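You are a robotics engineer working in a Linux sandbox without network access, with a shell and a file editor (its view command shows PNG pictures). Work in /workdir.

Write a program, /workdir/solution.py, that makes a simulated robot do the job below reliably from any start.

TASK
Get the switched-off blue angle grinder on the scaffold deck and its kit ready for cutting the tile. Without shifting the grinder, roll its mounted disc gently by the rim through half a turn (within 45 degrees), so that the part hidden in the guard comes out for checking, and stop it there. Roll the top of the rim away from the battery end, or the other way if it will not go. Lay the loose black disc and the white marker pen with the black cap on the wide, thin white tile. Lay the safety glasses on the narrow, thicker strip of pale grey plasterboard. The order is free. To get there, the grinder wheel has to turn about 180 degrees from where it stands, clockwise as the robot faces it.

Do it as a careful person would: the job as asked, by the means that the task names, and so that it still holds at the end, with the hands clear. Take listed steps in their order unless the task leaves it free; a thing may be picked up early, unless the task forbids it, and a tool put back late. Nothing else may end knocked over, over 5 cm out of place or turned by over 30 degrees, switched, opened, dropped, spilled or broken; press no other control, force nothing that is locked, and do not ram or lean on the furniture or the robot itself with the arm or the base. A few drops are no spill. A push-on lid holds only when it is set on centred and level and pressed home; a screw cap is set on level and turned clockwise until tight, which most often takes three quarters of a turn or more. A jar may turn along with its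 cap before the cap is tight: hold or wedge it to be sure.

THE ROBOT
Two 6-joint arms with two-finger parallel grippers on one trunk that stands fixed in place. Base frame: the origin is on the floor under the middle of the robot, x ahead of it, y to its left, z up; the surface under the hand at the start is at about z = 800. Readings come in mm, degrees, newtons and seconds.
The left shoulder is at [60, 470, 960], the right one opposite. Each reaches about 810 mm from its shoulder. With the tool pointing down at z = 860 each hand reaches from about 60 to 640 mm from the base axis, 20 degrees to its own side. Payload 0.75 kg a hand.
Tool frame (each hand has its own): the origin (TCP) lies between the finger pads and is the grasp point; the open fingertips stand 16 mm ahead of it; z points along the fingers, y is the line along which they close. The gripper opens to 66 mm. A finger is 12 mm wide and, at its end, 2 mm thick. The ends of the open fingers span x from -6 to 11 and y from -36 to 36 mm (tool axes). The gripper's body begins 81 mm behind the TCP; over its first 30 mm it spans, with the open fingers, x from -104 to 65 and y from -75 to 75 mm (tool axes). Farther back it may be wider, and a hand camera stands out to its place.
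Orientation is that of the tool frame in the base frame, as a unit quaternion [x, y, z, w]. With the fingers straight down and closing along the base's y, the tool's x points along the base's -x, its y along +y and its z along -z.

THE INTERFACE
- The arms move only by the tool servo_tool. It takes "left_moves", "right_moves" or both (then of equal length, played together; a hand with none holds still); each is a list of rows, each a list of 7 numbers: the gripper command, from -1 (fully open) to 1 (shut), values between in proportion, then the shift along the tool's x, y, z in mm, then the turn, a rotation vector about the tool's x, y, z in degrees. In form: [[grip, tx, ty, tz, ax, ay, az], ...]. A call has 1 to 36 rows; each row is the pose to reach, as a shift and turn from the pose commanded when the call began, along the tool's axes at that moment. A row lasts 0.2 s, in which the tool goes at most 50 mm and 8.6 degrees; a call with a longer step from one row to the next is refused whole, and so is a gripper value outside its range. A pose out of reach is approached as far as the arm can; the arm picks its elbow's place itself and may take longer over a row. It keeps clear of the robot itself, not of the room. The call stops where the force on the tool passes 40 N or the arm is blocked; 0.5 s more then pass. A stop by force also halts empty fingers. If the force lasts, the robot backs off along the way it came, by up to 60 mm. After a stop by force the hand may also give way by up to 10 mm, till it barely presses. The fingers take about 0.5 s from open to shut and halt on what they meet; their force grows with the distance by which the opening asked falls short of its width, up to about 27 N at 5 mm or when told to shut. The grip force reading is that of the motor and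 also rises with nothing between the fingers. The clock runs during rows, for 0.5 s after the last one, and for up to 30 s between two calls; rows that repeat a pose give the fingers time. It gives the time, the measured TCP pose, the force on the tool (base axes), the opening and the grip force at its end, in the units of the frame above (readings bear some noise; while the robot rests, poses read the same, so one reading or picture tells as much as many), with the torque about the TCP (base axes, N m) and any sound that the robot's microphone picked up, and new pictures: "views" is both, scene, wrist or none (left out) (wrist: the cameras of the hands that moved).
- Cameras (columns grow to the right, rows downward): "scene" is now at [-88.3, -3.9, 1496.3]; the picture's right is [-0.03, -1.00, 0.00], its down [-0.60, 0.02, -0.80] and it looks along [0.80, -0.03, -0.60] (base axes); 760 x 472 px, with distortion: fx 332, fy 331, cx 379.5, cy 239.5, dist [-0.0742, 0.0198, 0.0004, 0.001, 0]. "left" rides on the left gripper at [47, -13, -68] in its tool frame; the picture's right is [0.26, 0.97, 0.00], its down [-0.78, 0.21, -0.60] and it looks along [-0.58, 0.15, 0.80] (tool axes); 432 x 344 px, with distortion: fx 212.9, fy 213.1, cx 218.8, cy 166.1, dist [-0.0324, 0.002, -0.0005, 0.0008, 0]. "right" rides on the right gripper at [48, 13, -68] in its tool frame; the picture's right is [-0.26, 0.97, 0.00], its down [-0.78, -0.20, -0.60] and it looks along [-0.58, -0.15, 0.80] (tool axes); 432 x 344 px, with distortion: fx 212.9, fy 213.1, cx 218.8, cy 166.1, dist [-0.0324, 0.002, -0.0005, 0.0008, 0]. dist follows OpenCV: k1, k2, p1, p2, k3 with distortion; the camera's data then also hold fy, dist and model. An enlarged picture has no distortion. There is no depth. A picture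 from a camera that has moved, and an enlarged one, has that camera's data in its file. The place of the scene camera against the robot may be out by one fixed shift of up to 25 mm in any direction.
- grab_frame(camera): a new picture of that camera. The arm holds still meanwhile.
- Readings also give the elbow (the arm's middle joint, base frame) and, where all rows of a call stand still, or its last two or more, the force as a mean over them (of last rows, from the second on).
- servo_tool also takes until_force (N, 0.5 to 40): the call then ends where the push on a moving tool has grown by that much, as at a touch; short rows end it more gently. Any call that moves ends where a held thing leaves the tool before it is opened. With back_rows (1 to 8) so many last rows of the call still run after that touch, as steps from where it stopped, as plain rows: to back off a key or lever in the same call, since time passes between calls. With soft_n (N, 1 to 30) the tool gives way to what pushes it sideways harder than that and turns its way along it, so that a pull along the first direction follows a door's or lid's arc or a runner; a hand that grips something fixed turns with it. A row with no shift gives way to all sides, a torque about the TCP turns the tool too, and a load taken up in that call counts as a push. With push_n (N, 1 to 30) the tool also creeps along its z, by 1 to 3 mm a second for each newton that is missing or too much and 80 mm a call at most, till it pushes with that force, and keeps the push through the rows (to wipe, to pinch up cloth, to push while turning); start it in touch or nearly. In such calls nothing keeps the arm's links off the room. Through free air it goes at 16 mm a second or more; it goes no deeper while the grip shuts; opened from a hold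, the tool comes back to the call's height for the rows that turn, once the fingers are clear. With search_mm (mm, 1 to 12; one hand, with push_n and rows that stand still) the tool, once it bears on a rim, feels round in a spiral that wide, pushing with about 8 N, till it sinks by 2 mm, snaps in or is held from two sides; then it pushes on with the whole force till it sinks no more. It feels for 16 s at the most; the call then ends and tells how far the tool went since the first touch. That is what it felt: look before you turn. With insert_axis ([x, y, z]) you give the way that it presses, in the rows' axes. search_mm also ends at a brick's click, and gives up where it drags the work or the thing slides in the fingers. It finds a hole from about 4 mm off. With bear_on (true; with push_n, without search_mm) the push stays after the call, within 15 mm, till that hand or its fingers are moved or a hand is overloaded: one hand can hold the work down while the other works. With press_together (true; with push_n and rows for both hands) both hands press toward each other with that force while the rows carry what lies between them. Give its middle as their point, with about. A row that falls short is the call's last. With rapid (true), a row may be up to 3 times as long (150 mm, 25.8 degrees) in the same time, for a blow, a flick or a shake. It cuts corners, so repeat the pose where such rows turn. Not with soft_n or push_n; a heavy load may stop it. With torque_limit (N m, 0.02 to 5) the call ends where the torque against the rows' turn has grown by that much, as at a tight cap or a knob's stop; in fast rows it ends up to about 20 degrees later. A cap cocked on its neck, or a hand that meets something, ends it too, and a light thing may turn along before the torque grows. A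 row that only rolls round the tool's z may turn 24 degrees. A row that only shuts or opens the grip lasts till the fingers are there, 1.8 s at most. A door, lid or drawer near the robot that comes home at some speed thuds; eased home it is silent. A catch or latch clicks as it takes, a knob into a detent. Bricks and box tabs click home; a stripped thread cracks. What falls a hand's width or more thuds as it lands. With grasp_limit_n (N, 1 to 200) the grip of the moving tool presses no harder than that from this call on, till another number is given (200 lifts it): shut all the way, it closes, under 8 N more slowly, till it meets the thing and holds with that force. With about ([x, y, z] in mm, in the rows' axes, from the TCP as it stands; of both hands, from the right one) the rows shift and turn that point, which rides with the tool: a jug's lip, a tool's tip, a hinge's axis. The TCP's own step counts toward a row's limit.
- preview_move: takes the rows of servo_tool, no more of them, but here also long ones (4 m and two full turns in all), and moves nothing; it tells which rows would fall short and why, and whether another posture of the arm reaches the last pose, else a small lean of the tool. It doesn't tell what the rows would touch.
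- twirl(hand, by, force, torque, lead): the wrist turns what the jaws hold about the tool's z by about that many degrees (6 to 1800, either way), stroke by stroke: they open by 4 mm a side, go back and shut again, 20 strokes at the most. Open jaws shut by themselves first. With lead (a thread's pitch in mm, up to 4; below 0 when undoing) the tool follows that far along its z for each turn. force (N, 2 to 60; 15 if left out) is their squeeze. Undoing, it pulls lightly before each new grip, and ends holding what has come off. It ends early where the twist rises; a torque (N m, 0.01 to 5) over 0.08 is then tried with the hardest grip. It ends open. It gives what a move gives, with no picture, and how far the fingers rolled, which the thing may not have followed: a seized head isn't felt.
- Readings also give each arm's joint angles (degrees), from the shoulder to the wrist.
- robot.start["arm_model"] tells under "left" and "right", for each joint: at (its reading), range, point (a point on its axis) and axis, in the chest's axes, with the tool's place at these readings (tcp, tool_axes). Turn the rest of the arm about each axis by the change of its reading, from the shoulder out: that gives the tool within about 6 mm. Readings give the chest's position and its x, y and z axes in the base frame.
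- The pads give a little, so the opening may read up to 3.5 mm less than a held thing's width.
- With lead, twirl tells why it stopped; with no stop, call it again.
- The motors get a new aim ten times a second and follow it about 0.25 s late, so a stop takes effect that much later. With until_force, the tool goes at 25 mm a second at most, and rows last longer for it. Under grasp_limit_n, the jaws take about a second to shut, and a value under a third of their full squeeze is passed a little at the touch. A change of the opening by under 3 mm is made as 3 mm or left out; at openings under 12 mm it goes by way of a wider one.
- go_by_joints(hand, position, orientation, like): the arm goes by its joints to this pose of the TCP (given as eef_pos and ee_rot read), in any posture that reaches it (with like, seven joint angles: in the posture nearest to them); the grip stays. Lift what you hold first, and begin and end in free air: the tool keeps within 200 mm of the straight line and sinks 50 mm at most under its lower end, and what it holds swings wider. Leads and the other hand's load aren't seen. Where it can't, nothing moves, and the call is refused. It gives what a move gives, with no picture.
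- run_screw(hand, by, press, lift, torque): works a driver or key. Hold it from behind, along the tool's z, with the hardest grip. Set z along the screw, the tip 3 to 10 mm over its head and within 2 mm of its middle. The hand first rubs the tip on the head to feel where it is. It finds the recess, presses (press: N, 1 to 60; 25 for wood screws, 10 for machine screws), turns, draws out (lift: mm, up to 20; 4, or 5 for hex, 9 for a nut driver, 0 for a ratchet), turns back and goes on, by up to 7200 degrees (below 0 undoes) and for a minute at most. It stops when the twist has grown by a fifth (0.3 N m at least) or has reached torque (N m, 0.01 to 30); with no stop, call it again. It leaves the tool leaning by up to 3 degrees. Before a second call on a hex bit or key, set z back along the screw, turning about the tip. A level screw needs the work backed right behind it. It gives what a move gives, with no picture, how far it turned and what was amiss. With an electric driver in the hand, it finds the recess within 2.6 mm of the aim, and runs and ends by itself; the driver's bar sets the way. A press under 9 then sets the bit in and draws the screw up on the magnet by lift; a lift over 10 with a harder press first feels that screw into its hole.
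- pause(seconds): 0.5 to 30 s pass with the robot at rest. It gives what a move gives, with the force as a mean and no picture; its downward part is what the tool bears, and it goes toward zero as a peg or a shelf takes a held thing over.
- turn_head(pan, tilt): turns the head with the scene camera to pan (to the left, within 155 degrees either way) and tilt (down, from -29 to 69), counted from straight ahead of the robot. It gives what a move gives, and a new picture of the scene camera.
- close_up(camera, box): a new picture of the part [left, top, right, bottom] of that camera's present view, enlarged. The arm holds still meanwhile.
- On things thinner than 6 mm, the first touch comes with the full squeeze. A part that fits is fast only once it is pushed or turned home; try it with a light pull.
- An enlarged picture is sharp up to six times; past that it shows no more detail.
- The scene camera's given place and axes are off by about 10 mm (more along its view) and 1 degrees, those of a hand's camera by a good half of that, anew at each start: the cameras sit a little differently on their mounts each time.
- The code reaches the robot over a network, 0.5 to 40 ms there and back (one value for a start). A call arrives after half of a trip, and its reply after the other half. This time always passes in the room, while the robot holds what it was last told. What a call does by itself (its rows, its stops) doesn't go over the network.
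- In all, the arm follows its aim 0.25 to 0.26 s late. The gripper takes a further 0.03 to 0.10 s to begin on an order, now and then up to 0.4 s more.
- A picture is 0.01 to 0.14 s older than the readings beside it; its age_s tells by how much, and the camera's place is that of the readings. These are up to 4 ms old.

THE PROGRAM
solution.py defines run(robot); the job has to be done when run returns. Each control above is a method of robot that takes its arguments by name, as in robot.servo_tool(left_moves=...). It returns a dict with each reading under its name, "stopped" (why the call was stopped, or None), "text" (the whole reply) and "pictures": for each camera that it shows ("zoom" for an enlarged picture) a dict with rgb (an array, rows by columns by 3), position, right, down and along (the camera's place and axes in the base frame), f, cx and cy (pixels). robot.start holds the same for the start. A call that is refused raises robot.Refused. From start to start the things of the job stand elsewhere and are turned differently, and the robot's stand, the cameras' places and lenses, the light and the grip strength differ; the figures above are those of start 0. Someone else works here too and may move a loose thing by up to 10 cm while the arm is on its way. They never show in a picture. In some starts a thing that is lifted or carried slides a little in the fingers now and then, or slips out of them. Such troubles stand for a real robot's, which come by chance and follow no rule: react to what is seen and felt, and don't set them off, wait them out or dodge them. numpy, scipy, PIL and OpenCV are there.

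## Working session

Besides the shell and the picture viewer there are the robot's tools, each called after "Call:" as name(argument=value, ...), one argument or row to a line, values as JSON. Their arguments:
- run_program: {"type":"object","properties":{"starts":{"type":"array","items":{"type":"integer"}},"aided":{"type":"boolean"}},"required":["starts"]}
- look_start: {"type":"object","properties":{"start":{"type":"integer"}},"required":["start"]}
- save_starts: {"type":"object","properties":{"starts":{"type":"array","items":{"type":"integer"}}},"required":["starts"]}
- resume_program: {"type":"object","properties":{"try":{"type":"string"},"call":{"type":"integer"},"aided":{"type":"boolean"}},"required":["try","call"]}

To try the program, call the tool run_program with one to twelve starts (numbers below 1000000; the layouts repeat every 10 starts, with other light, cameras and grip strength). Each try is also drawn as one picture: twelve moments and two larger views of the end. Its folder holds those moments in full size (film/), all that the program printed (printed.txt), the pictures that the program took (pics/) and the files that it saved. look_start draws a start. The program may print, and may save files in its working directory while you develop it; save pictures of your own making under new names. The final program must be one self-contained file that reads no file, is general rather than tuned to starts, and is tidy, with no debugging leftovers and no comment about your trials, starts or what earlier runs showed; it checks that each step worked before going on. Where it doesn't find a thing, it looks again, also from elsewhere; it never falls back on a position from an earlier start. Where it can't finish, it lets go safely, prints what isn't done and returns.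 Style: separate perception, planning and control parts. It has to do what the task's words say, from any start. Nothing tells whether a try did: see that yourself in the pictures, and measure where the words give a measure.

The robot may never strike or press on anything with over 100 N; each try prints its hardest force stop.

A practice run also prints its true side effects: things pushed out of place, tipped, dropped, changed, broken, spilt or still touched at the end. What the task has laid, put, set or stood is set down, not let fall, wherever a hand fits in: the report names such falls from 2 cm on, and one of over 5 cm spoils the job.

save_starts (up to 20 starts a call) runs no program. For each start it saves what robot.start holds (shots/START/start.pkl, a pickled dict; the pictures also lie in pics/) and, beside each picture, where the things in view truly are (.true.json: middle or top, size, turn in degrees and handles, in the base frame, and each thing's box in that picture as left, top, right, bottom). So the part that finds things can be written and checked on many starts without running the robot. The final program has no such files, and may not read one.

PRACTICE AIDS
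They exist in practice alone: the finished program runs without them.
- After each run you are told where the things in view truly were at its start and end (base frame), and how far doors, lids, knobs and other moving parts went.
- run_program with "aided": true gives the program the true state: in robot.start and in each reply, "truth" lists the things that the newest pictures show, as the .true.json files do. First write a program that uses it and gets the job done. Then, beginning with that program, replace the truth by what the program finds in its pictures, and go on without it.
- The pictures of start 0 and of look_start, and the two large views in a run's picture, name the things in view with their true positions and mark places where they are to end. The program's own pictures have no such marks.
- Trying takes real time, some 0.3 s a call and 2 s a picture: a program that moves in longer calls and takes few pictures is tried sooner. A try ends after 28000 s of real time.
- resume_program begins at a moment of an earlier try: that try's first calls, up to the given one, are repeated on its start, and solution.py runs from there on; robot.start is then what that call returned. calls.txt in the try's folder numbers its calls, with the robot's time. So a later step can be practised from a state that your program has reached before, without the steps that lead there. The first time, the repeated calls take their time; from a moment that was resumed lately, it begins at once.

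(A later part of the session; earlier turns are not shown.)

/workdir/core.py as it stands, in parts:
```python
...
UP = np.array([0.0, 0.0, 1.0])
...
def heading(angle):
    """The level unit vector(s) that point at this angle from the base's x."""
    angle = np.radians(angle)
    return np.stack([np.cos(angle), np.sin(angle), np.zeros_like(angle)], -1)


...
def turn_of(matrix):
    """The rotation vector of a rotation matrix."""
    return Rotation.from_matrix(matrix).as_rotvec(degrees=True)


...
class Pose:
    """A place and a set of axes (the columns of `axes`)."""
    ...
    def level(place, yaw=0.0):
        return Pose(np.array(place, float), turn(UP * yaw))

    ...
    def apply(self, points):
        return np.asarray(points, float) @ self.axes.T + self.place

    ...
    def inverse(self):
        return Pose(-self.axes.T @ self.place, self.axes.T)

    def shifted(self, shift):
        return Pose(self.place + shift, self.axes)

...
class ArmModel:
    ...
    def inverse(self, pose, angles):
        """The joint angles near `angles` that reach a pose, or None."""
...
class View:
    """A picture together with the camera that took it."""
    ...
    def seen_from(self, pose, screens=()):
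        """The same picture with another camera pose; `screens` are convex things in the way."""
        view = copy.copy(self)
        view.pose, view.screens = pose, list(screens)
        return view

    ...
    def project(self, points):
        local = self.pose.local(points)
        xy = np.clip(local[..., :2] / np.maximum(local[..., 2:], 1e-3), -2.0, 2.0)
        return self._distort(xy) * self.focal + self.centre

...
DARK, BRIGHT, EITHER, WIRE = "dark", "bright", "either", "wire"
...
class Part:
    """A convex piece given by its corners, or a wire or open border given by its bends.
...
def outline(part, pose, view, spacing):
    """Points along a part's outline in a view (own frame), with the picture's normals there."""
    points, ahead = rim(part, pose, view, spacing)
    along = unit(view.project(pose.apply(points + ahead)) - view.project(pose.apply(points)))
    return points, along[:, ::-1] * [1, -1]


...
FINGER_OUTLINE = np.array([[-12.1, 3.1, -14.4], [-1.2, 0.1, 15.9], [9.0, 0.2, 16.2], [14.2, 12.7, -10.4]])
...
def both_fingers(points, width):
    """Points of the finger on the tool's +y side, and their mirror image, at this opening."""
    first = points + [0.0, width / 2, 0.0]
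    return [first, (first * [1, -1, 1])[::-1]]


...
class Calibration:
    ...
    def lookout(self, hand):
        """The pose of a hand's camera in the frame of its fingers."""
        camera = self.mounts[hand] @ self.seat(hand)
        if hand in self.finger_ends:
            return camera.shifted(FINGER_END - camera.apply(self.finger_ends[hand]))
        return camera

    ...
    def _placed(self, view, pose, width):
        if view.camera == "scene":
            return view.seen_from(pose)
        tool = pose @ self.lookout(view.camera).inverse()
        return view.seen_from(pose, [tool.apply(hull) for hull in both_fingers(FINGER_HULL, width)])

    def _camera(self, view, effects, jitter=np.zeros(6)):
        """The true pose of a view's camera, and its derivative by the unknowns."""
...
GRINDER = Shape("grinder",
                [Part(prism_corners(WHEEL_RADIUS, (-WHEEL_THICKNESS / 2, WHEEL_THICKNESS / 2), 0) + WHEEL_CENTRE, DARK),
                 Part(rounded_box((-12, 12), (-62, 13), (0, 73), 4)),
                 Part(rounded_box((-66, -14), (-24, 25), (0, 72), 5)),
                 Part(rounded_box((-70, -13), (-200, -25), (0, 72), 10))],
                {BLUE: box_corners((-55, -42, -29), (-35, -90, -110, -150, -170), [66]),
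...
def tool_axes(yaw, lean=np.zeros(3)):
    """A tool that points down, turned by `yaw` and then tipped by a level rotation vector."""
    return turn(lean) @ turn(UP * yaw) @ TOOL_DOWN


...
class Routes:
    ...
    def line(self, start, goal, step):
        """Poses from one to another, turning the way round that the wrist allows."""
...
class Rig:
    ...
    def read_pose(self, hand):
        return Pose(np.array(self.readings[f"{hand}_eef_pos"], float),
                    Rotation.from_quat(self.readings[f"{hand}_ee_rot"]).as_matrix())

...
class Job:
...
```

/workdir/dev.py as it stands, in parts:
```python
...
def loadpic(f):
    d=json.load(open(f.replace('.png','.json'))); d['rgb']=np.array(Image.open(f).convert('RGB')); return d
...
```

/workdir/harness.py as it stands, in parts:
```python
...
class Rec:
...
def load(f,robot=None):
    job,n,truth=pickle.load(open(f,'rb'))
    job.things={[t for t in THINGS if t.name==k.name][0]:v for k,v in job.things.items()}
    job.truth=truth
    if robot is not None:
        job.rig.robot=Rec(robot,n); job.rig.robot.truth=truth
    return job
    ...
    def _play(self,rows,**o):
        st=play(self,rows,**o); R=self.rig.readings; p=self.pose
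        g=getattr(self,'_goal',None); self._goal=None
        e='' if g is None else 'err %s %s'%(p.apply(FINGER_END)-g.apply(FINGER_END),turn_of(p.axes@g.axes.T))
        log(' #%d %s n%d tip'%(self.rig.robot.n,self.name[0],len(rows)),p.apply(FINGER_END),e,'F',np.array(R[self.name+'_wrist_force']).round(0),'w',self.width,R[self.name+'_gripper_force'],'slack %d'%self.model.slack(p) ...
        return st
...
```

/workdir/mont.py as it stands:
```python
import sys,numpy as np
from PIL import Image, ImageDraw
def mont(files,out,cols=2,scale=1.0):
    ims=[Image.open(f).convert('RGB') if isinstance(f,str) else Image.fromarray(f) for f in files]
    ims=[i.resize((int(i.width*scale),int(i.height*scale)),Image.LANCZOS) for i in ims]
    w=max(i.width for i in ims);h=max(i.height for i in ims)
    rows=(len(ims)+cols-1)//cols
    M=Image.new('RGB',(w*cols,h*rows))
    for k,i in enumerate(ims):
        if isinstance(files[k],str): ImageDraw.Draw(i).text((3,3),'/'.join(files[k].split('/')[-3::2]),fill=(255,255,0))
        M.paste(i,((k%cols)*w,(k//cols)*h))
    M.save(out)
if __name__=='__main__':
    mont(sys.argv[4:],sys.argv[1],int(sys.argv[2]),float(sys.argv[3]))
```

```bash
cd /workdir && awk '/saved cal/{f=1} f||/true|fit \[.[a-z]/' runs/008_start5/log.txt | cut -c1-175 | head -105; grep -E "rolled|end" runs/008_start5/log.txt
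```

```text
   fit ['tile'] ['s', 's', 's'] [419.1 111.4 800. ] 96 -> [416.4 111.2 801.9] 94.6 sup 0.98 n428
   fit ['tile'] ['s', 's', 's'] [675.8 224.8 800. ] 148 -> [674.6 227.4 800. ] 148.1 sup 0.55 n370
   fit ['tile'] ['s', 's', 's'] [494.7 -67.7 800. ] 0 -> [495.1 -67.6 800.1] -0.5 sup 0.57 n469
   fit ['plasterboard strip'] ['s', 's', 's'] [688.3 172.3 800. ] 56 -> [684.9 171.  802.9] 57.3 sup 0.98 n370
   fit ['plasterboard strip'] ['s', 's', 's'] [446.6 160.4 800. ] 4 -> [448.7 160.7 799.9] 4.7 sup 0.50 n358
   fit ['plasterboard strip'] ['s', 's', 's'] [363.4  53.4 800. ] 92 -> [361.7  55.8 800. ] 93.3 sup 0.52 n415
   fit ['grinder'] ['s', 's', 's'] [ 480.6 -150.7  800. ] -28 -> [ 488.4 -153.8  800. ] -24.3 sup 1.00 n71
   fit ['grinder'] ['s', 's', 's'] [ 297.2 -361.9  800. ] 172 -> [ 298.3 -358.8  800. ] 166.0 sup 0.34 n29
   fit ['grinder'] ['s', 's', 's'] [ 297.2 -300.7  800. ] 168 -> [ 301.3 -300.8  800. ] 153.4 sup 0.42 n33
   fit ['loose disc'] ['s', 's', 's'] [ 574.8 -284.7  800. ] 0 -> [ 575.6 -285.2  800.2] -0.3 sup 0.94 n186
   fit ['loose disc'] ['s', 's', 's'] [ 361.8 -402.2  800. ] 0 -> [ 364.4 -399.6  800. ] -6.1 sup 0.30 n124
   fit ['loose disc'] ['s', 's', 's'] [ 383.7 -424.1  800. ] 0 -> [ 380.2 -423.9  800. ] -10.9 sup 0.32 n110
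   fit ['marker pen'] ['s', 's', 's'] [ 655.3 -118.5  800. ] 36 -> [ 654.3 -120.3  800. ] 36.4 sup 0.86 n202
   fit ['marker pen'] ['s', 's', 's'] [ 349.6 -260.5  800. ] -92 -> [ 348.2 -259.1  800. ] -90.0 sup 0.55 n184
   fit ['marker pen'] ['s', 's', 's'] [ 335.7 -345.3  800. ] 72 -> [ 337.2 -344.7  800. ] 72.1 sup 0.58 n151
   fit ['safety glasses'] ['s', 's', 's'] [424.7 315.2 800. ] 32 -> [426.1 315.3 800. ] 33.7 sup 0.67 n177
   fit ['safety glasses'] ['s', 's', 's'] [271.9 475.9 800. ] -160 -> [271.9 475.9 800. ] -160.0 sup 0.00 n0
   fit ['safety glasses'] ['s', 's', 's'] [ 320.9 -343.   800. ] 152 -> [ 323.7 -344.   800. ] 149.8 sup 0.19 n155
tile [416.4 111.2 801.9] 94.6 true [412.0, 116.0, 803.0] -85.0 d [ 4.4 -4.8]
plasterboard strip [684.9 171.  802.9] 57.3 true [673.0, 178.0, 810.0] -122.0 d [11.9 -7. ]
grinder [ 488.4 -153.8  800. ] -24.3 true [485.0, -148.0, 851.0] None d [ 3.4 -5.8]
loose disc [ 575.6 -285.2  800.2] -0.3 true [572.0, -277.0, 803.0] 30.0 d [ 3.6 -8.2]
marker pen [ 654.3 -120.3  800. ] 36.4 true [647.0, -111.0, 809.0] 37.0 d [ 7.3 -9.3]
safety glasses [426.1 315.3 800. ] 33.7 true [417.0, 320.0, 813.0] 124.0 d [ 9.1 -4.7]
saved cal at call 44
 #45 r n18 tip [ 462.5 -145.2  933. ] err [ 0.5 -3.3  3. ] [-0.8 -0.7  0.5] F [-18. -15.  -5.] w 66.0 0.1 slack 53 
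 #47 r n10 tip [ 459.8 -162.9  912.9] err [ -1.5   1.2 -17.1] [-1.3  1.3 -0.2] F [20. 16.  2.] w 66.0 0.0 slack 64 
 #49 r n10 tip [ 476.7 -178.6  931.2] err [0.3 1.6 1.2] [ 0.2  0.3 -0. ] F [20. 16.  3.] w 66.0 0.1 slack 60 
   fit ['grinder'] ['r', 'r', 'r'] [ 488.4 -153.8  800. ] -24 -> [ 488.8 -154.1  799.8] -23.1 sup 1.00 n80
tile [416.4 111.2 801.9] 94.6 true [412.0, 116.0, 803.0] -85.0 d [ 4.4 -4.8]
plasterboard strip [684.9 171.  802.9] 57.3 true [673.0, 178.0, 810.0] -122.0 d [11.9 -7. ]
grinder [ 488.8 -154.1  799.8] -23.1 true [485.0, -148.0, 851.0] None d [ 3.8 -6.1]
loose disc [ 575.6 -285.2  800.2] -0.3 true [572.0, -277.0, 803.0] 30.0 d [ 3.6 -8.2]
marker pen [ 654.3 -120.3  800. ] 36.4 true [647.0, -111.0, 809.0] 37.0 d [ 7.3 -9.3]
safety glasses [426.1 315.3 800. ] 33.7 true [417.0, 320.0, 813.0] 124.0 d [ 9.1 -4.7]
saved wheel at call 50
 #51 r n5 tip [ 480.8 -172.4  909.7] err [-0.1  0.2  1.8] [-0.2  0.2  0.3] F [16. 10. -2.] w 66.0 0.0 slack 143 
 #52 r n3 tip [ 480.7 -172.3  909.6]  F [17.  8. -2.] w 21.4 0.0 slack 145 
 #53 r n4 tip [ 484.7 -168.9  911.2] err [ 1.8 -0.9 13. ] [ 0.8 -1.4 -0.2] F [7. 2. 3.] w 21.4 0.1 slack 145 
 #54 r n4 tip [ 483.5 -168.2  905.9] err [ 0.6 -0.2  7.7] [ 0.5 -1.  -0.2] F [-2. -2.  4.] w 21.4 0.0 slack 146 
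 #55 r n2 tip [ 480.9 -169.3  894.9] err [-2.  -1.3 -3.3] [-0.3  0.5 -0.2] F [-10.  -5.   1.] w 21.4 0.0 slack 146 
 #56 r n1 tip [ 482.6 -167.8  896. ] err [-0.3  0.1 -2.2] [-0.2  0.3 -0. ] F [-15.  -8.  -1.] w 21.4 0.1 slack 144 
 #57 r n5 tip [ 484.6 -163.7  886. ] err [-0.8 -1.6  0.3] [0.  0.3 0.1] F [-12.  -7.   2.] w 21.4 0.0 slack 143 
 #58 r n1 tip [ 485.4 -161.6  885.4] err [ 0.1  0.6 -0.3] [-0.1 -0.2  0.3] F [-10.  -7.   2.] w 21.4 0.1 slack 143 
 #59 r n3 tip [ 484.9 -158.7  886. ]  F [-3. -1.  4.] w 6.1 7.0 slack 142 
 #60 r n4 tip [ 486.7 -154.8  885.7] err [-1.6  0.4 -1. ] [ 0.3 -0.1 -0.2] F [-18.  -9.  -2.] w 6.0 6.8 slack 102 
 #61 r n3 tip [ 489.9 -149.6  884.7] err [-0.6  0.5 -1.8] [-0.2  0.6  0.1] F [-21. -13.  -2.] w 6.1 7.3 slack 64 
 #62 r n3 tip [ 493.2 -144.5  884.5] err [ 0.5  0.5 -0.8] [-0.  -0.2 -0. ] F [-24. -17.   2.] w 6.1 7.2 slack 34 
 #63 r n3 tip [ 495.2 -146.3  884.6]  F [-9. -6. -0.] w 22.1 0.1 slack 33 
 #64 r n4 tip [ 497.8 -144.4  916.7] err [2.2 0.2 2.2] [ 0.3 -0.4 -0.1] F [-23. -19.  -6.] w 22.1 0.1 slack 23 
rolled -26.9 wheel -29.2 [487.0, -149.0, 851.0] 66.0
 #67 r n1 tip [ 496.2 -142.9  913.1] err [ 2.1 -1.3  3.5] [-0.3 -0.3  0.1] F [-7. -7.  1.] w 22.1 0.0 slack 22 
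 #68 r n3 tip [ 496.1 -142.8  912.9]  F [-7. -6.  2.] w 22.1 0.2 slack 22 
 #69 r n4 tip [ 493.2 -141.6  894.7] err [-0.6  0.5 -3.9] [0.  0.5 0.3] F [8. 7. 4.] w 22.1 0.0 slack 27 
 #70 r n1 tip [ 493.2 -141.6  892.1] err [-0.7  0.5 -6.5] [0.  0.5 0. ] F [15. 11.  4.] w 22.1 0.0 slack 28 
 #71 r n2 tip [ 492.3 -143.4  894.9] err [-1.6 -1.3 -3.7] [-0.6  0.8 -0.1] F [-10.  -8.  -6.] w 22.1 0.1 slack 27 
 #72 r n2 tip [ 494.2 -142.5  896. ] err [ 0.3 -0.4 -2.6] [-0.4  0.2 -0.1] F [-7. -6. -6.] w 22.1 0.1 slack 27 
 #73 r n4 tip [ 493.7 -141.4  881.5] err [ 0.1  1.4 -3.1] [-0.1  0.2  0.1] F [22. 18.  2.] w 22.1 0.1 slack 31 
 #74 r n2 tip [ 492.8 -143.1  880.5] err [-0.8 -0.3 -4.1] [ 0.1  0.1 -0.1] F [24. 20. -0.] w 22.1 0.1 slack 33 
 #75 r n2 tip [ 492.4 -143.5  883.7] err [-1.2 -0.7 -0.9] [-0.   0.3 -0. ] F [-2. -2. -7.] w 22.1 0.0 slack 32 
 #76 r n1 tip [ 493.6 -143.5  884.7] err [ 0.  -0.7  0.2] [-0.  -0.1 -0.1] F [14. 11. -2.] w 22.1 0.0 slack 32 
 #77 r n3 tip [ 493.7 -143.   886.9]  F [12. 10.  1.] w 6.0 7.1 slack 32 
 #78 r n4 tip [ 491.  -148.3  888.7] err [0.3 1.2 2.3] [0.  0.2 0. ] F [20. 15. -1.] w 6.1 7.1 slack 73 
 #79 r n4 tip [ 488.1 -155.4  889.4] err [0.3 1.  2.7] [ 0.5 -0.   0.2] F [16. 12. -1.] w 6.2 8.3 slack 119 
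 #80 r n4 tip [ 486.  -162.6  888.1] err [1.2 0.7 2.7] [ 0.3 -0.1  0.4] F [15.  8. -1.] w 6.2 7.9 slack 160 
 #81 r n3 tip [ 485.5 -163.9  885.9]  F [12.  6. -4.] w 22.4 0.0 slack 162 
 #82 r n4 tip [ 480.8 -178.   910.3] err [ 1.9  1.  -0.7] [-0.  -0.3  0.2] F [15.  8. -4.] w 22.4 0.0 slack 167 
rolled 32.3 wheel 1.9 [487.0, -149.0, 851.0] 66.0
 #85 r n7 tip [ 493.2 -144.4  924.7] err [-0.9 -2.8 15.1] [ 0.9 -1.  -0.4] F [-21. -18.  -6.] w 22.4 0.1 slack 26 
 #86 r n3 tip [ 493.3 -144.3  924.2]  F [-20. -17.  -4.] w 22.4 0.1 slack 26 
 #87 r n7 tip [ 496.6 -141.4  903.9] err [2.8 0.7 5.3] [ 0.2 -0.5 -0.3] F [0. 1. 5.] w 22.4 0.0 slack 25 
 #88 r n2 tip [ 493.6 -141.3  897.5] err [-0.3  0.8 -1.1] [-0.1  0.2  0.2] F [6. 4. 6.] w 22.4 0.0 slack 27 
 #89 r n1 tip [ 492.2 -142.4  894.5] err [-1.7 -0.3 -4. ] [-0.3  0.4 -0. ] F [8. 6. 4.] w 22.4 0.1 slack 28 
 #90 r n2 tip [ 493.4 -141.1  898. ] err [-0.5  1.1 -0.6] [-0.   0.2  0.1] F [3. 4. 2.] w 22.4 0.0 slack 27 
 #91 r n5 tip [ 493.3 -143.2  877.9] err [-0.3 -0.4 -6.7] [-0.2  0.3  0.2] F [15. 12.  3.] w 22.4 0.1 slack 32 
 #92 r n3 tip [ 491.3 -145.   877.2] err [-2.3 -2.2 -7.4] [-0.5  0.7  0.1] F [-3. -1. -5.] w 22.4 0.0 slack 33 
 #93 r n3 tip [ 494.7 -142.9  885.1] err [ 1.1 -0.1  0.5] [ 0.  -0.  -0.2] F [-8. -7. -5.] w 22.4 0.1 slack 31 
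 #94 r n1 tip [ 494.6 -142.9  884.1] err [ 1.  -0.1 -0.5] [-0.1 -0.1 -0.2] F [21. 17.  2.] w 22.4 0.1 slack 31 
 #95 r n3 tip [ 493.7 -142.8  883.3]  F [11.  8.  1.] w 6.0 7.6 slack 31 
 #96 r n4 tip [ 490.8 -149.   885.3] err [ 0.   0.6 -1.1] [-0.   0.2 -0.1] F [19. 16. -0.] w 6.1 7.4 slack 74 
 #97 r n4 tip [ 487.4 -155.9  886.3] err [-0.4  0.5 -0.4] [-0.2  0.2  0.3] F [17. 12. -1.] w 6.2 8.3 slack 118 
 #98 r n4 tip [ 484.1 -162.5  885.7] err [-0.8  0.8  0.4] [0.3 0.2 0.1] F [17.  9. -4.] w 6.2 7.6 slack 161 
 #99 r n3 tip [ 483.8 -163.   886.2]  F [16.  8. -4.] w 22.2 0.1 slack 164 
 #100 r n4 tip [ 479.2 -176.   911.3] err [2.  2.4 0.1] [ 0.2 -0.4  0.1] F [14.  8. -4.] w 22.2 0.0 slack 169 
rolled 36.0 wheel 38.2 [487.0, -149.0, 851.0] 66.0
 #103 r n7 tip [ 493.6 -145.2  926.8] err [-0.5 -3.6 17.2] [ 0.7 -0.9 -0. ] F [-21. -17.  -5.] w 22.2 0.1 slack 25 
 #104 r n3 tip [ 494.1 -144.9  927.3]  F [-22. -17.  -6.] w 22.2 0.1 slack 24 
 #105 r n8 tip [ 495.1 -141.4  900.6] err [1.2 0.7 2. ] [ 0.  -0.4 -0.2] F [-3. -3.  3.] w 22.2 0.0 slack 27 
 #106 r n1 tip [ 494.2 -140.8  898.5] err [ 0.3  1.3 -0.1] [ 0.1 -0.2  0.4] F [-2. -1.  3.] w 22.2 0.1 slack 27 
 #107 r n1 tip [ 493.9 -142.4  896.3] err [-0.  -0.3 -2.3] [-0.2 -0.   0. ] F [6. 5. 5.] w 22.2 0.0 slack 28 
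 #108 r n1 tip [ 492.5 -143.1  896.5] err [-1.4 -1.  -2.1] [-0.4  0.3 -0. ] F [-19. -15.  -4.] w 22.2 0.0 slack 28 
 #109 r n4 tip [ 494.3 -141.9  885.9] err [0.7 0.9 1.3] [0.3 0.  0. ] F [3. 3. 5.] w 22.2 0.0 slack 31 
 #110 r n1 tip [ 493.2 -142.5  882.1] err [-0.4  0.3 -2.5] [0.  0.2 0. ] F [7. 6. 4.] w 22.2 0.0 slack 32 
 #111 r n1 tip [ 492.7 -143.8  882.1] err [-0.9 -1.  -2.5] [-0.1  0.5  0. ] F [-14. -12.  -4.] w 22.2 0.0 slack 32 
 #112 r n1 tip [ 493.  -143.6  883.1] err [-0.6 -0.8 -1.4] [-0.2  0.3 -0.2] F [-15. -10.  -5.] w 22.2 0.1 slack 32 
 #113 r n3 tip [ 493.2 -143.7  883.4]  F [-15. -12.  -0.] w 6.1 6.0 slack 31 
 #114 r n4 tip [ 491.1 -148.1  879.2] err [ 0.4  1.4 -7.2] [-0.6  0.3 -0.2] F [19. 15.  1.] w 6.1 5.0 slack 74 
 #115 r n4 tip [ 486.3 -157.9  880.5] err [-1.5 -1.4 -6.1] [-0.1  0.9  0.3] F [17. 12. -3.] w 6.2 6.1 slack 120 
 #116 r n4 tip [ 483.2 -162.   881.6] err [-1.6  1.3 -3.8] [-0.3  0.7  0.3] F [18. 12. -8.] w 6.2 5.7 slack 160 
 #117 r n3 tip [ 484.9 -161.7  888.4]  F [16.  7. -4.] w 22.4 0.0 slack 162 
 #118 r n4 tip [ 479.4 -176.8  914.5] err [1.  0.2 1.1] [ 0.3 -0.5 -0.1] F [15.  8. -4.] w 22.4 0.1 slack 168 
rolled 36.2 wheel 74.2 [487.0, -149.0, 851.0] 66.0
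 #121 r n7 tip [ 494.1 -145.8  923.6] err [-0.  -4.2 14.1] [ 0.6 -1.1 -0.4] F [-22. -18.  -6.] w 22.4 0.0 slack 26 
 #122 r n3 tip [ 494.1 -145.6  923.5]  F [-21. -17.  -5.] w 22.4 0.0 slack 26 
 #123 r n7 tip [ 494.5 -141.2  898.7] err [0.6 1.  0.1] [-0.4 -0.1 -0.1] F [-23. -18.  -4.] w 22.4 0.1 slack 26 
rolled -26.9 wheel -29.2 [487.0, -149.0, 851.0] 66.0
rolled 32.3 wheel 1.9 [487.0, -149.0, 851.0] 66.0
rolled 36.0 wheel 38.2 [487.0, -149.0, 851.0] 66.0
rolled 36.2 wheel 74.2 [487.0, -149.0, 851.0] 66.0
rolled 33.4 wheel 108.2 [488.0, -149.0, 851.0] 66.0
rolled 33.6 wheel 142.0 [488.0, -149.0, 851.0] 66.0
end wheel 142.0 [488.0, -149.0, 851.0] 66.0
```

```bash
cd /workdir && python3 mont.py tmp/m1.png 3 0.7 $(ls runs/008_start5/pics/*zoom.png | tail -7) $(ls runs/008_start5/pics/*right.png | tail -2)
```

```text
(no output)
```

View /workdir/tmp/m1.png

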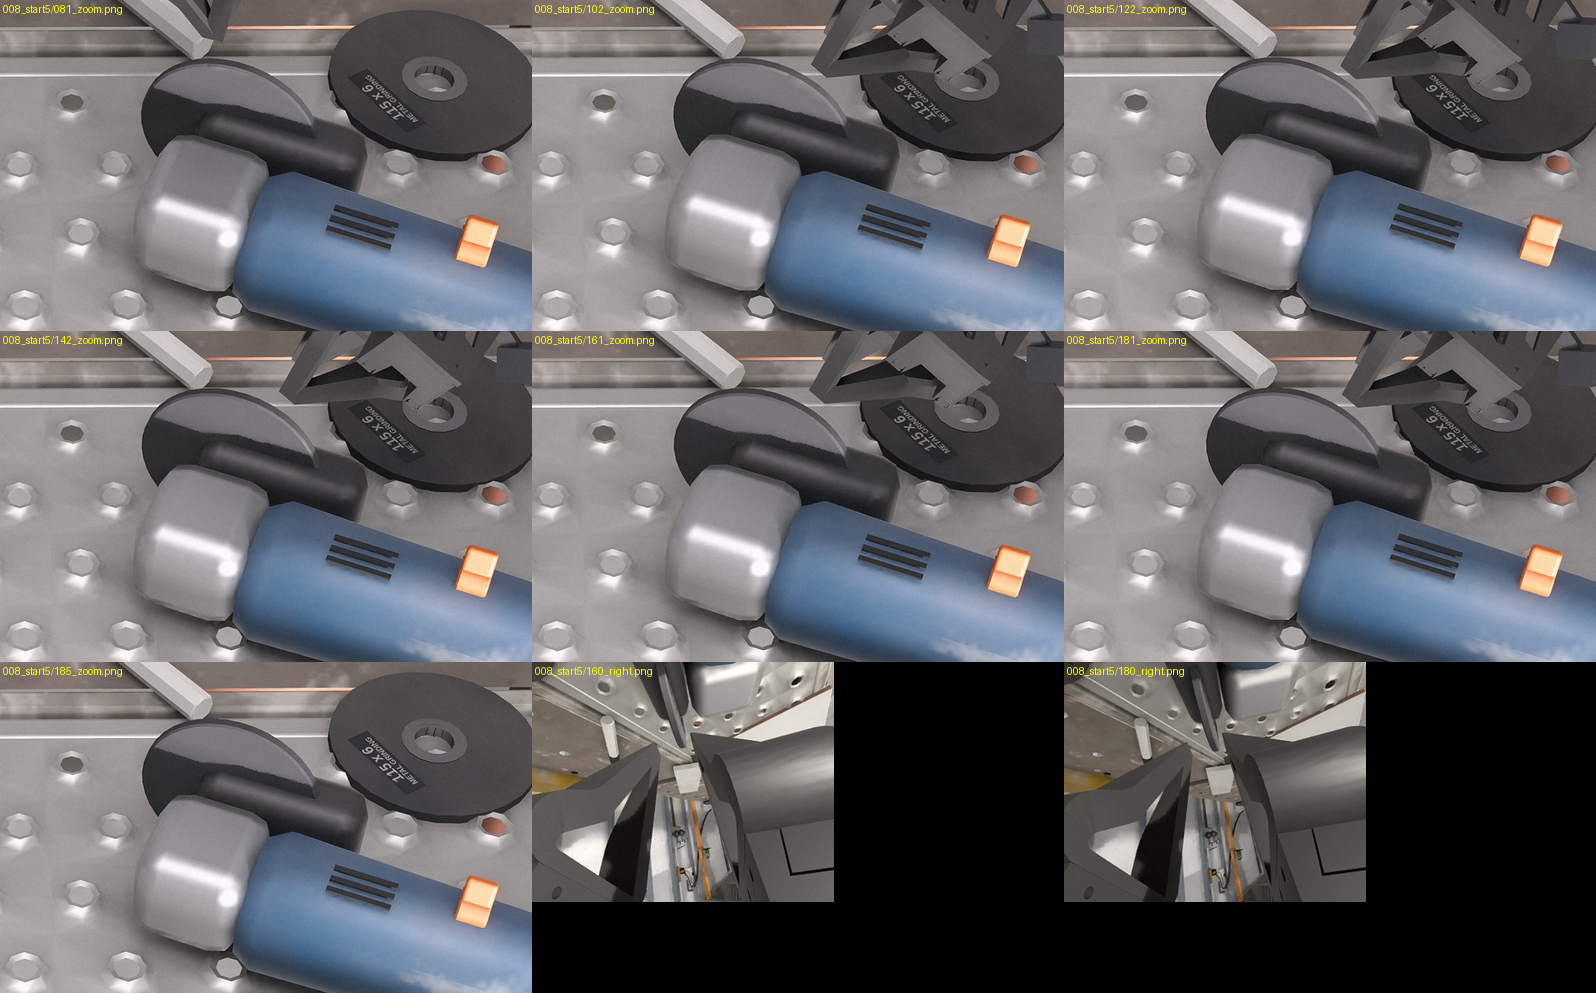

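```bash
cd /workdir && sed -n 88,92p runs/008_start5/calls.txt | cut -c1-300; cat > solution.py <<'E'
import sys; sys.path.insert(0,'/workdir')
from harness import *
def run(robot):
    j=Job(Rec(robot)); h=j.hands['right']; rig=j.rig; m=h.model
    cmd=[rig.read_pose('right')]; qc=[h.angles]; data=[]
    def play(poses,tag):
        rows=[]
        for p in poses:
            s=cmd[0].inverse()@p; rows.append(np.r_[s.place,turn_of(s.axes)])
            qc[0]=m.inverse(p,qc[0])
        st=h._play(rows); cmd[0]=poses[-1]; R=rig.readings
        data.append(dict(tag=tag,cmd=(poses[-1].place,poses[-1].axes),read=(rig.read_pose('right').place,rig.read_pose('right').axes),q=h.angles,qc=qc[0],F=R['right_wrist_force'],T=R['right_ft_torque'],st=st))
    def go(p,step,tag): 
        L=h.routes.line(cmd[0],p,step)
        for k in range(0,len(L),18): play(L[k:k+18],tag)
    for P in (Pose(np.array([560.,-330,930]),tool_axes(20)),Pose(np.array([620.,-100,900]),tool_axes(35,np.cross(heading(35),UP)*30))):
        go(P,30,'go')
        for d in [-2]*10+[2]*12+[-2]*10: go(cmd[0].shifted(UP*d),10,'z%d'%d)
        for d in [-1]*5+[1]*8: go(cmd[0].shifted(heading(25)*d),10,'r%d'%d)
        for d in [-1]*6+[1]*8: go(cmd[0].shifted(heading(115)*d),10,'t%d'%d)
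        for step in (20,5,2):
            go(cmd[0].shifted(UP*30),step,'up%d'%step); go(cmd[0].shifted(-UP*30),step,'dn%d'%step)
    pickle.dump(data,open('data.pkl','wb'))
E
```

```text
88 144.4 s servo_tool
89 145.1 s servo_tool
90 146.2 s servo_tool
91 147.7 s servo_tool
92 148.8 s servo_tool
```

Call:
run_program(
  starts=[5],
)

```text
start 5: the program ran to its end; ended at 117 s after 132 calls; force stops 0; side effects: none; picture: runs/009_start5/film.png
truly, at the start (base frame, mm): grinder wheel middle [485.0, -148.0, 851.0], turned to -0.0 degrees (shut 0.0, open 360.0); grinding disc middle [572.0, -277.0, 803.0], turned 30.0 degrees; wall tile middle [412.0, 116.0, 803.0], turned -85.0 degrees; marker pen middle [647.0, -111.0, 809.0], turned 37.0 degrees; safety glasses middle [417.0, 320.0, 813.0], turned 124.0 degrees; plasterboard strip middle [673.0, 178.0, 810.0], turned -122.0 degrees; angle grinder switch middle [394.0, -248.0, 877.0], turned to -0.0 degrees (shut 0.0, open 60.0); angle grinder middle [396.0, -267.0, 836.0], turned 67.0 degrees; battery pack middle [336.0, -373.0, 845.0], turned 67.0 degrees; pack A catch middle [316.0, -422.0, 844.0], turned to -0.0 degrees (shut 0.0, open 28.0); steel square middle [660.0, 86.0, 802.0], turned -22.0 degrees
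truly, at the end (base frame, mm): grinder wheel middle [485.0, -148.0, 851.0], turned to -0.0 degrees (shut 0.0, open 360.0); grinding disc middle [572.0, -277.0, 803.0], turned 30.0 degrees; wall tile middle [412.0, 116.0, 803.0], turned -85.0 degrees; marker pen middle [647.0, -111.0, 809.0], turned 37.0 degrees; safety glasses middle [417.0, 320.0, 813.0], turned 124.0 degrees; plasterboard strip middle [673.0, 178.0, 810.0], turned -122.0 degrees; tape measure middle [705.0, -304.0, 818.0], turned -40.0 degrees; steel square middle [660.0, 86.0, 802.0], turned -22.0 degrees; angle grinder middle [396.0, -267.0, 836.0], turned 67.0 degrees; angle grinder switch middle [394.0, -248.0, 877.0], turned to -0.0 degrees (shut 0.0, open 60.0); spirit level middle [830.0, -281.0, 826.0], turned 86.0 degrees; battery pack middle [336.0, -373.0, 845.0], turned 67.0 degrees; pack A catch middle [316.0, -422.0, 844.0], turned to -0.0 degrees (shut 0.0, open 28.0)
truly, parts that move: grinder wheel turns from 0 (shut) to 360 (open) degrees: -0 at the start, -0 to -0 on the way, -0 at the end; angle grinder switch turns from 0 (shut) to 60 (open) degrees: -0 at the start, -0 to -0 on the way, -0 at the end; pack A catch turns from 0 (shut) to 28 (open) degrees: -0 at the start, -0 to -0 on the way, -0 at the end
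```

```bash
cd /workdir && python3 - <<'E'
import pickle,numpy as np
np.set_printoptions(suppress=True,precision=2,linewidth=170,formatter={'float':lambda x:'%5.2f'%x})
D=pickle.load(open('runs/009_start5/data.pkl','rb'))
for d in D[:68]:
    print('%-5s'%d['tag'],'z %6.1f'%d['read'][0][2],d['read'][0]-d['cmd'][0],(d['q']-d['qc'])[[0,1,2,4]],'q',d['q'][[0,1,2,4]],np.round(d['F']).astype(int))
E
```

```text
go    z  931.9 [-2.20  4.40  1.90] [ 0.26 -0.55  0.56 -0.36] q [15.90 34.80 63.00 81.90] [-21  -6  -4]
z-2   z  931.9 [-1.20  4.40  3.90] [ 0.16 -0.52  0.09 -0.02] q [15.80 34.90 62.80 81.90] [-2  0  3]
z-2   z  931.6 [-0.30  3.50  5.60] [ 0.06 -0.59 -0.17  0.11] q [15.70 34.90 62.80 81.70] [4 2 5]
z-2   z  929.8 [ 0.20  3.80  5.80] [ 0.06 -0.56 -0.13 -0.06] q [15.70 35.00 63.10 81.20] [3 1 6]
z-2   z  927.4 [-0.10  2.90  5.40] [ 0.06 -0.63  0.11 -0.12] q [15.70 35.00 63.60 80.80] [4 3 6]
z-2   z  924.9 [-0.30  2.50  4.90] [-0.04 -0.71  0.26 -0.30] q [15.60 35.00 64.00 80.30] [4 2 5]
z-2   z  924.0 [-0.30  2.10  6.00] [-0.04 -0.79  0.21 -0.17] q [15.60 35.00 64.20 80.10] [3 1 6]
z-2   z  921.8 [-0.10  2.20  5.80] [-0.04 -0.77  0.26 -0.24] q [15.60 35.10 64.50 79.70] [3 1 6]
z-2   z  919.3 [-0.70  2.10  5.30] [-0.04 -0.85  0.52 -0.32] q [15.60 35.10 65.00 79.30] [4 2 6]
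z-2   z  918.1 [-0.70  2.00  6.10] [-0.04 -0.94  0.48 -0.29] q [15.60 35.10 65.20 79.00] [3 2 6]
z-2   z  916.3 [-0.90  1.90  6.30] [-0.04 -1.03  0.45 -0.27] q [15.60 35.10 65.40 78.70] [3 1 6]
z2    z  916.1 [-1.00  1.90  4.10] [-0.04 -0.84  0.68 -0.59] q [15.60 35.20 65.40 78.70] [-9 -3  1]
z2    z  916.0 [-1.70  1.50  2.00] [-0.04 -0.75  0.82 -0.52] q [15.60 35.20 65.30 79.10] [-21  -6  -3]
z2    z  917.1 [-1.70  1.70  1.10] [-0.04 -0.67  0.86 -0.54] q [15.60 35.20 65.10 79.40] [-20  -5  -3]
z2    z  918.2 [-2.20  1.00  0.20] [-0.14 -0.59  0.91 -0.47] q [15.50 35.20 64.90 79.80] [-18  -5  -4]
z2    z  919.0 [-2.50  1.00 -1.00] [-0.14 -0.41  0.96 -0.50] q [15.50 35.30 64.70 80.10] [-17  -4  -4]
z2    z  920.0 [-2.80  0.90 -2.00] [-0.14 -0.33  1.01 -0.42] q [15.50 35.30 64.50 80.50] [-16  -4  -4]
z2    z  920.5 [-3.20  0.70 -3.50] [-0.14 -0.26  1.17 -0.56] q [15.50 35.30 64.40 80.70] [-15  -4  -5]
z2    z  920.5 [-3.70  0.60 -5.50] [-0.14 -0.19  1.43 -0.69] q [15.50 35.30 64.40 80.90] [-14  -3  -5]
z2    z  921.5 [-4.40  0.50 -6.50] [-0.14 -0.12  1.59 -0.72] q [15.50 35.30 64.30 81.20] [-12  -3  -6]
z2    z  923.4 [-4.00  0.50 -6.60] [-0.14 -0.05  1.46 -0.76] q [15.50 35.30 63.90 81.50] [-13  -3  -5]
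z2    z  925.4 [-3.60  0.70 -6.60] [-0.14 -0.09  1.34 -0.60] q [15.50 35.20 63.50 82.00] [-13  -2  -6]
z2    z  929.4 [-2.10  0.80 -4.60] [-0.14 -0.03  0.81 -0.54] q [15.50 35.20 62.70 82.40] [-12  -3  -4]
z-2   z  929.5 [-2.00  0.40 -2.50] [-0.24 -0.09  0.54 -0.20] q [15.40 35.20 62.70 82.40] [-5 -2 -1]
z-2   z  929.6 [-0.50  0.80 -0.40] [-0.24 -0.15  0.26 -0.16] q [15.40 35.20 62.70 82.10] [5 2 4]
z-2   z  929.5 [-0.10  0.90  1.50] [-0.24 -0.12 -0.01  0.08] q [15.40 35.30 62.70 82.00] [-6 -1  2]
z-2   z  929.2 [ 0.90  1.10  3.20] [-0.24 -0.19 -0.27  0.11] q [15.40 35.30 62.70 81.70] [6 1 5]
z-2   z  925.2 [-0.20  0.80  1.20] [-0.24 -0.26  0.17 -0.16] q [15.40 35.30 63.40 81.10] [8 3 4]
z-2   z  922.8 [-0.60  0.70  0.80] [-0.24 -0.33  0.41 -0.32] q [15.40 35.30 63.90 80.60] [8 3 5]
z-2   z  922.5 [-0.10  0.80  2.50] [-0.24 -0.41  0.26 -0.20] q [15.40 35.30 64.00 80.40] [3 2 5]
z-2   z  920.5 [-0.60  0.70  2.50] [-0.24 -0.49  0.31 -0.17] q [15.40 35.30 64.30 80.10] [7 2 5]
z-2   z  918.0 [-0.70  0.60  2.00] [-0.24 -0.57  0.46 -0.34] q [15.40 35.30 64.70 79.60] [7 2 5]
z-2   z  917.8 [-0.50  0.70  3.80] [-0.24 -0.65  0.32 -0.12] q [15.40 35.30 64.80 79.50] [-1 -1  4]
r-1   z  917.6 [ 0.61  1.22  3.60] [-0.22 -0.43 -0.08 -0.14] q [15.40 35.30 64.80 79.30] [6 1 5]
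r-1   z  915.1 [ 0.21  1.35  1.10] [-0.20 -0.10  0.03 -0.17] q [15.40 35.40 65.30 79.10] [7 3 5]
r-1   z  911.7 [-0.28  1.07 -2.30] [-0.19  0.12  0.24 -0.31] q [15.40 35.40 65.90 78.80] [10  2  4]
r-1   z  910.7 [-0.27  1.49 -3.30] [-0.17  0.34  0.05 -0.14] q [15.40 35.40 66.10 78.80] [12  3  3]
r-1   z  908.8 [-0.67  1.51 -5.20] [-0.15  0.57  0.06 -0.17] q [15.40 35.40 66.50 78.60] [13  4  3]
r1    z  908.7 [-1.67  1.09 -5.30] [-0.17  0.34  0.45 -0.34] q [15.40 35.40 66.50 78.60] [-2  0 -2]
r1    z  910.5 [-1.48  0.87 -3.50] [-0.19  0.12  0.54 -0.31] q [15.40 35.40 66.20 78.80] [-14  -3  -3]
r1    z  911.3 [-1.99  0.25 -2.70] [-0.20 -0.10  0.73 -0.37] q [15.40 35.40 66.00 78.90] [-16  -4  -4]
r1    z  912.0 [-2.39  0.32 -2.00] [-0.22 -0.33  1.02 -0.54] q [15.40 35.40 65.90 78.90] [-17  -5  -4]
r1    z  914.1 [-2.00  0.20  0.10] [-0.24 -0.55  0.92 -0.52] q [15.40 35.40 65.40 79.10] [-20  -6  -4]
r1    z  916.6 [-1.01  0.18  2.60] [-0.26 -0.68  0.72 -0.39] q [15.40 35.50 64.80 79.40] [-22  -6  -4]
r1    z  916.5 [-1.71 -0.15  2.50] [-0.28 -0.91  1.12 -0.56] q [15.40 35.50 64.80 79.40] [-21  -5  -3]
r1    z  915.9 [-2.42 -0.37  1.90] [-0.29 -1.04  1.33 -0.74] q [15.40 35.60 64.60 79.40] [-22  -5  -3]
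t-1   z  915.4 [-2.64  0.64  1.40] [-0.19 -0.98  1.40 -0.77] q [15.40 35.70 64.60 79.40] [-19  -6  -3]
t-1   z  916.1 [-2.06  1.74  2.10] [-0.08 -0.82  1.07 -0.70] q [15.40 35.90 64.20 79.50] [-18  -4  -3]
t-1   z  916.4 [-1.89  1.45  2.40] [-0.17 -0.75  0.94 -0.53] q [15.20 36.00 64.00 79.70] [-22  -6  -3]
t-1   z  916.3 [-1.91  0.96  2.30] [-0.16 -0.79  0.91 -0.56] q [15.10 36.00 63.90 79.70] [-10  -3   1]
t-1   z  916.2 [-2.23  1.76  2.20] [-0.05 -0.83  0.98 -0.59] q [15.10 36.00 63.90 79.70] [-14  -4  -2]
t-1   z  916.4 [-2.15  1.77  2.40] [-0.05 -0.87  1.05 -0.62] q [15.00 36.00 63.90 79.70] [-10  -2   0]
t1    z  916.4 [-1.63  0.76  2.40] [-0.15 -0.83  0.98 -0.59] q [15.00 36.00 63.90 79.70] [-14  -4  -1]
t1    z  916.3 [-1.21 -0.14  2.30] [-0.26 -0.69  0.91 -0.56] q [15.00 36.10 63.90 79.70] [-14  -4  -1]
t1    z  916.2 [-1.19 -0.15  2.20] [-0.27 -0.65  0.74 -0.53] q [15.10 36.10 63.80 79.70] [-18  -5  -4]
t1    z  916.1 [-0.76 -0.56  2.10] [-0.38 -0.62  0.67 -0.40] q [15.10 36.10 63.80 79.80] [-17  -5  -2]
t1    z  916.2 [-0.84  0.24  2.20] [-0.29 -0.58  0.60 -0.37] q [15.30 36.10 63.80 79.80] [-21  -7  -2]
t1    z  916.2 [-0.82  0.83  2.20] [-0.19 -0.54  0.43 -0.24] q [15.50 36.10 63.70 79.90] [-19  -6  -4]
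t1    z  916.2 [-0.30  0.03  2.20] [-0.30 -0.50  0.37 -0.21] q [15.50 36.10 63.70 79.90] [-10  -2   1]
t1    z  916.4 [-0.07 -0.18  2.40] [-0.31 -0.46  0.30 -0.18] q [15.60 36.10 63.70 79.90] [-13  -4   0]
up20  z  933.9 [-1.97 -0.28 -10.10] [-0.31  0.56  0.99 -0.69] q [15.60 36.10 60.40 84.40] [-11  -2  -6]
dn20  z  914.9 [-1.37 -0.18  0.90] [-0.31 -0.40  0.39 -0.14] q [15.60 36.10 63.90 79.90] [9 2 4]
up5   z  935.9 [-1.17 -0.18 -8.10] [-0.31  0.49  0.70 -0.44] q [15.60 36.10 60.00 84.70] [-12  -3  -6]
dn5   z  919.8 [ 1.33  0.32  5.80] [-0.31 -0.46 -0.41  0.22] q [15.60 36.10 63.00 80.30] [6 1 5]
up2   z  935.8 [-1.27 -0.18 -8.20] [-0.31  0.48  0.81 -0.55] q [15.60 36.10 60.10 84.60] [-12  -3  -5]
dn2   z  917.7 [ 0.43  0.32  3.70] [-0.31 -0.46 -0.00 -0.08] q [15.60 36.10 63.40 80.00] [6 1 5]
go    z  904.2 [-5.50 -4.30  4.20] [-0.18 -2.19  3.13 -0.71] q [33.00 49.60 46.30 54.40] [-23 -15  -1]
z-2   z  903.0 [-3.70 -3.30  5.00] [-0.18 -1.86  2.47 -0.58] q [33.00 50.00 45.90 54.20] [-23 -15  -1]
```

```bash
cd /workdir && export OMP_NUM_THREADS=1 && cat > ov.py <<'E'
from harness import *
from dev import loadpic
from mont import mont
import glob
def draw(view,items,scale=1,spacing=2):
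    im=cv2.resize(view.rgb,None,fx=scale,fy=scale,interpolation=cv2.INTER_CUBIC)
    for parts,pose in items:
      for p in parts:
        pts,_=outline(p,pose,view,spacing)
        for u in view.project(pose.apply(pts)):
            if np.abs(u).max()<3000: cv2.circle(im,tuple(np.round((u+0.5)*scale*16-8).astype(int)),14,(255,0,0) if p.look else (0,255,0),-1,cv2.LINE_AA,4)
    return im
E
cat > t15.py <<'E'
from ov import *
j=load('runs/008_start5/wheel.pkl'); C=j.rig.calibration
ims=[]
for s in C.sightings[-3:]:
    v=C._placed(s.view,C._camera(s.view,s.effects,s.jitter)[0],66); tool=v.pose@C.lookout('right').inverse()
    print(s.jitter,len(s.holes))
    ims.append(draw(v,[(GRINDER.parts[:1],j.things[GRINDER]),([Part(p,DARK,True) for p in both_fingers(FINGER_OUTLINE,66)],tool)],2))
v=View(loadpic('runs/008_start5/pics/080_right.png'),'right').seen_from(C.lookout('right'))
ims.append(draw(v,[([Part(p,DARK,True) for p in both_fingers(FINGER_OUTLINE,22.1)],Pose.level([0,0,0]))],2))
mont(ims,'tmp/m1.png',2)
E
python3 t15.py
```

```text
[ 0.01 -0.01  0.01  0.01  0.03  0.  ] 6
[ 0.02 -0.01  0.02  0.02  0.06 -0.01] 9
[ 0.   -0.   -0.02  0.05 -0.    0.02] 11
```

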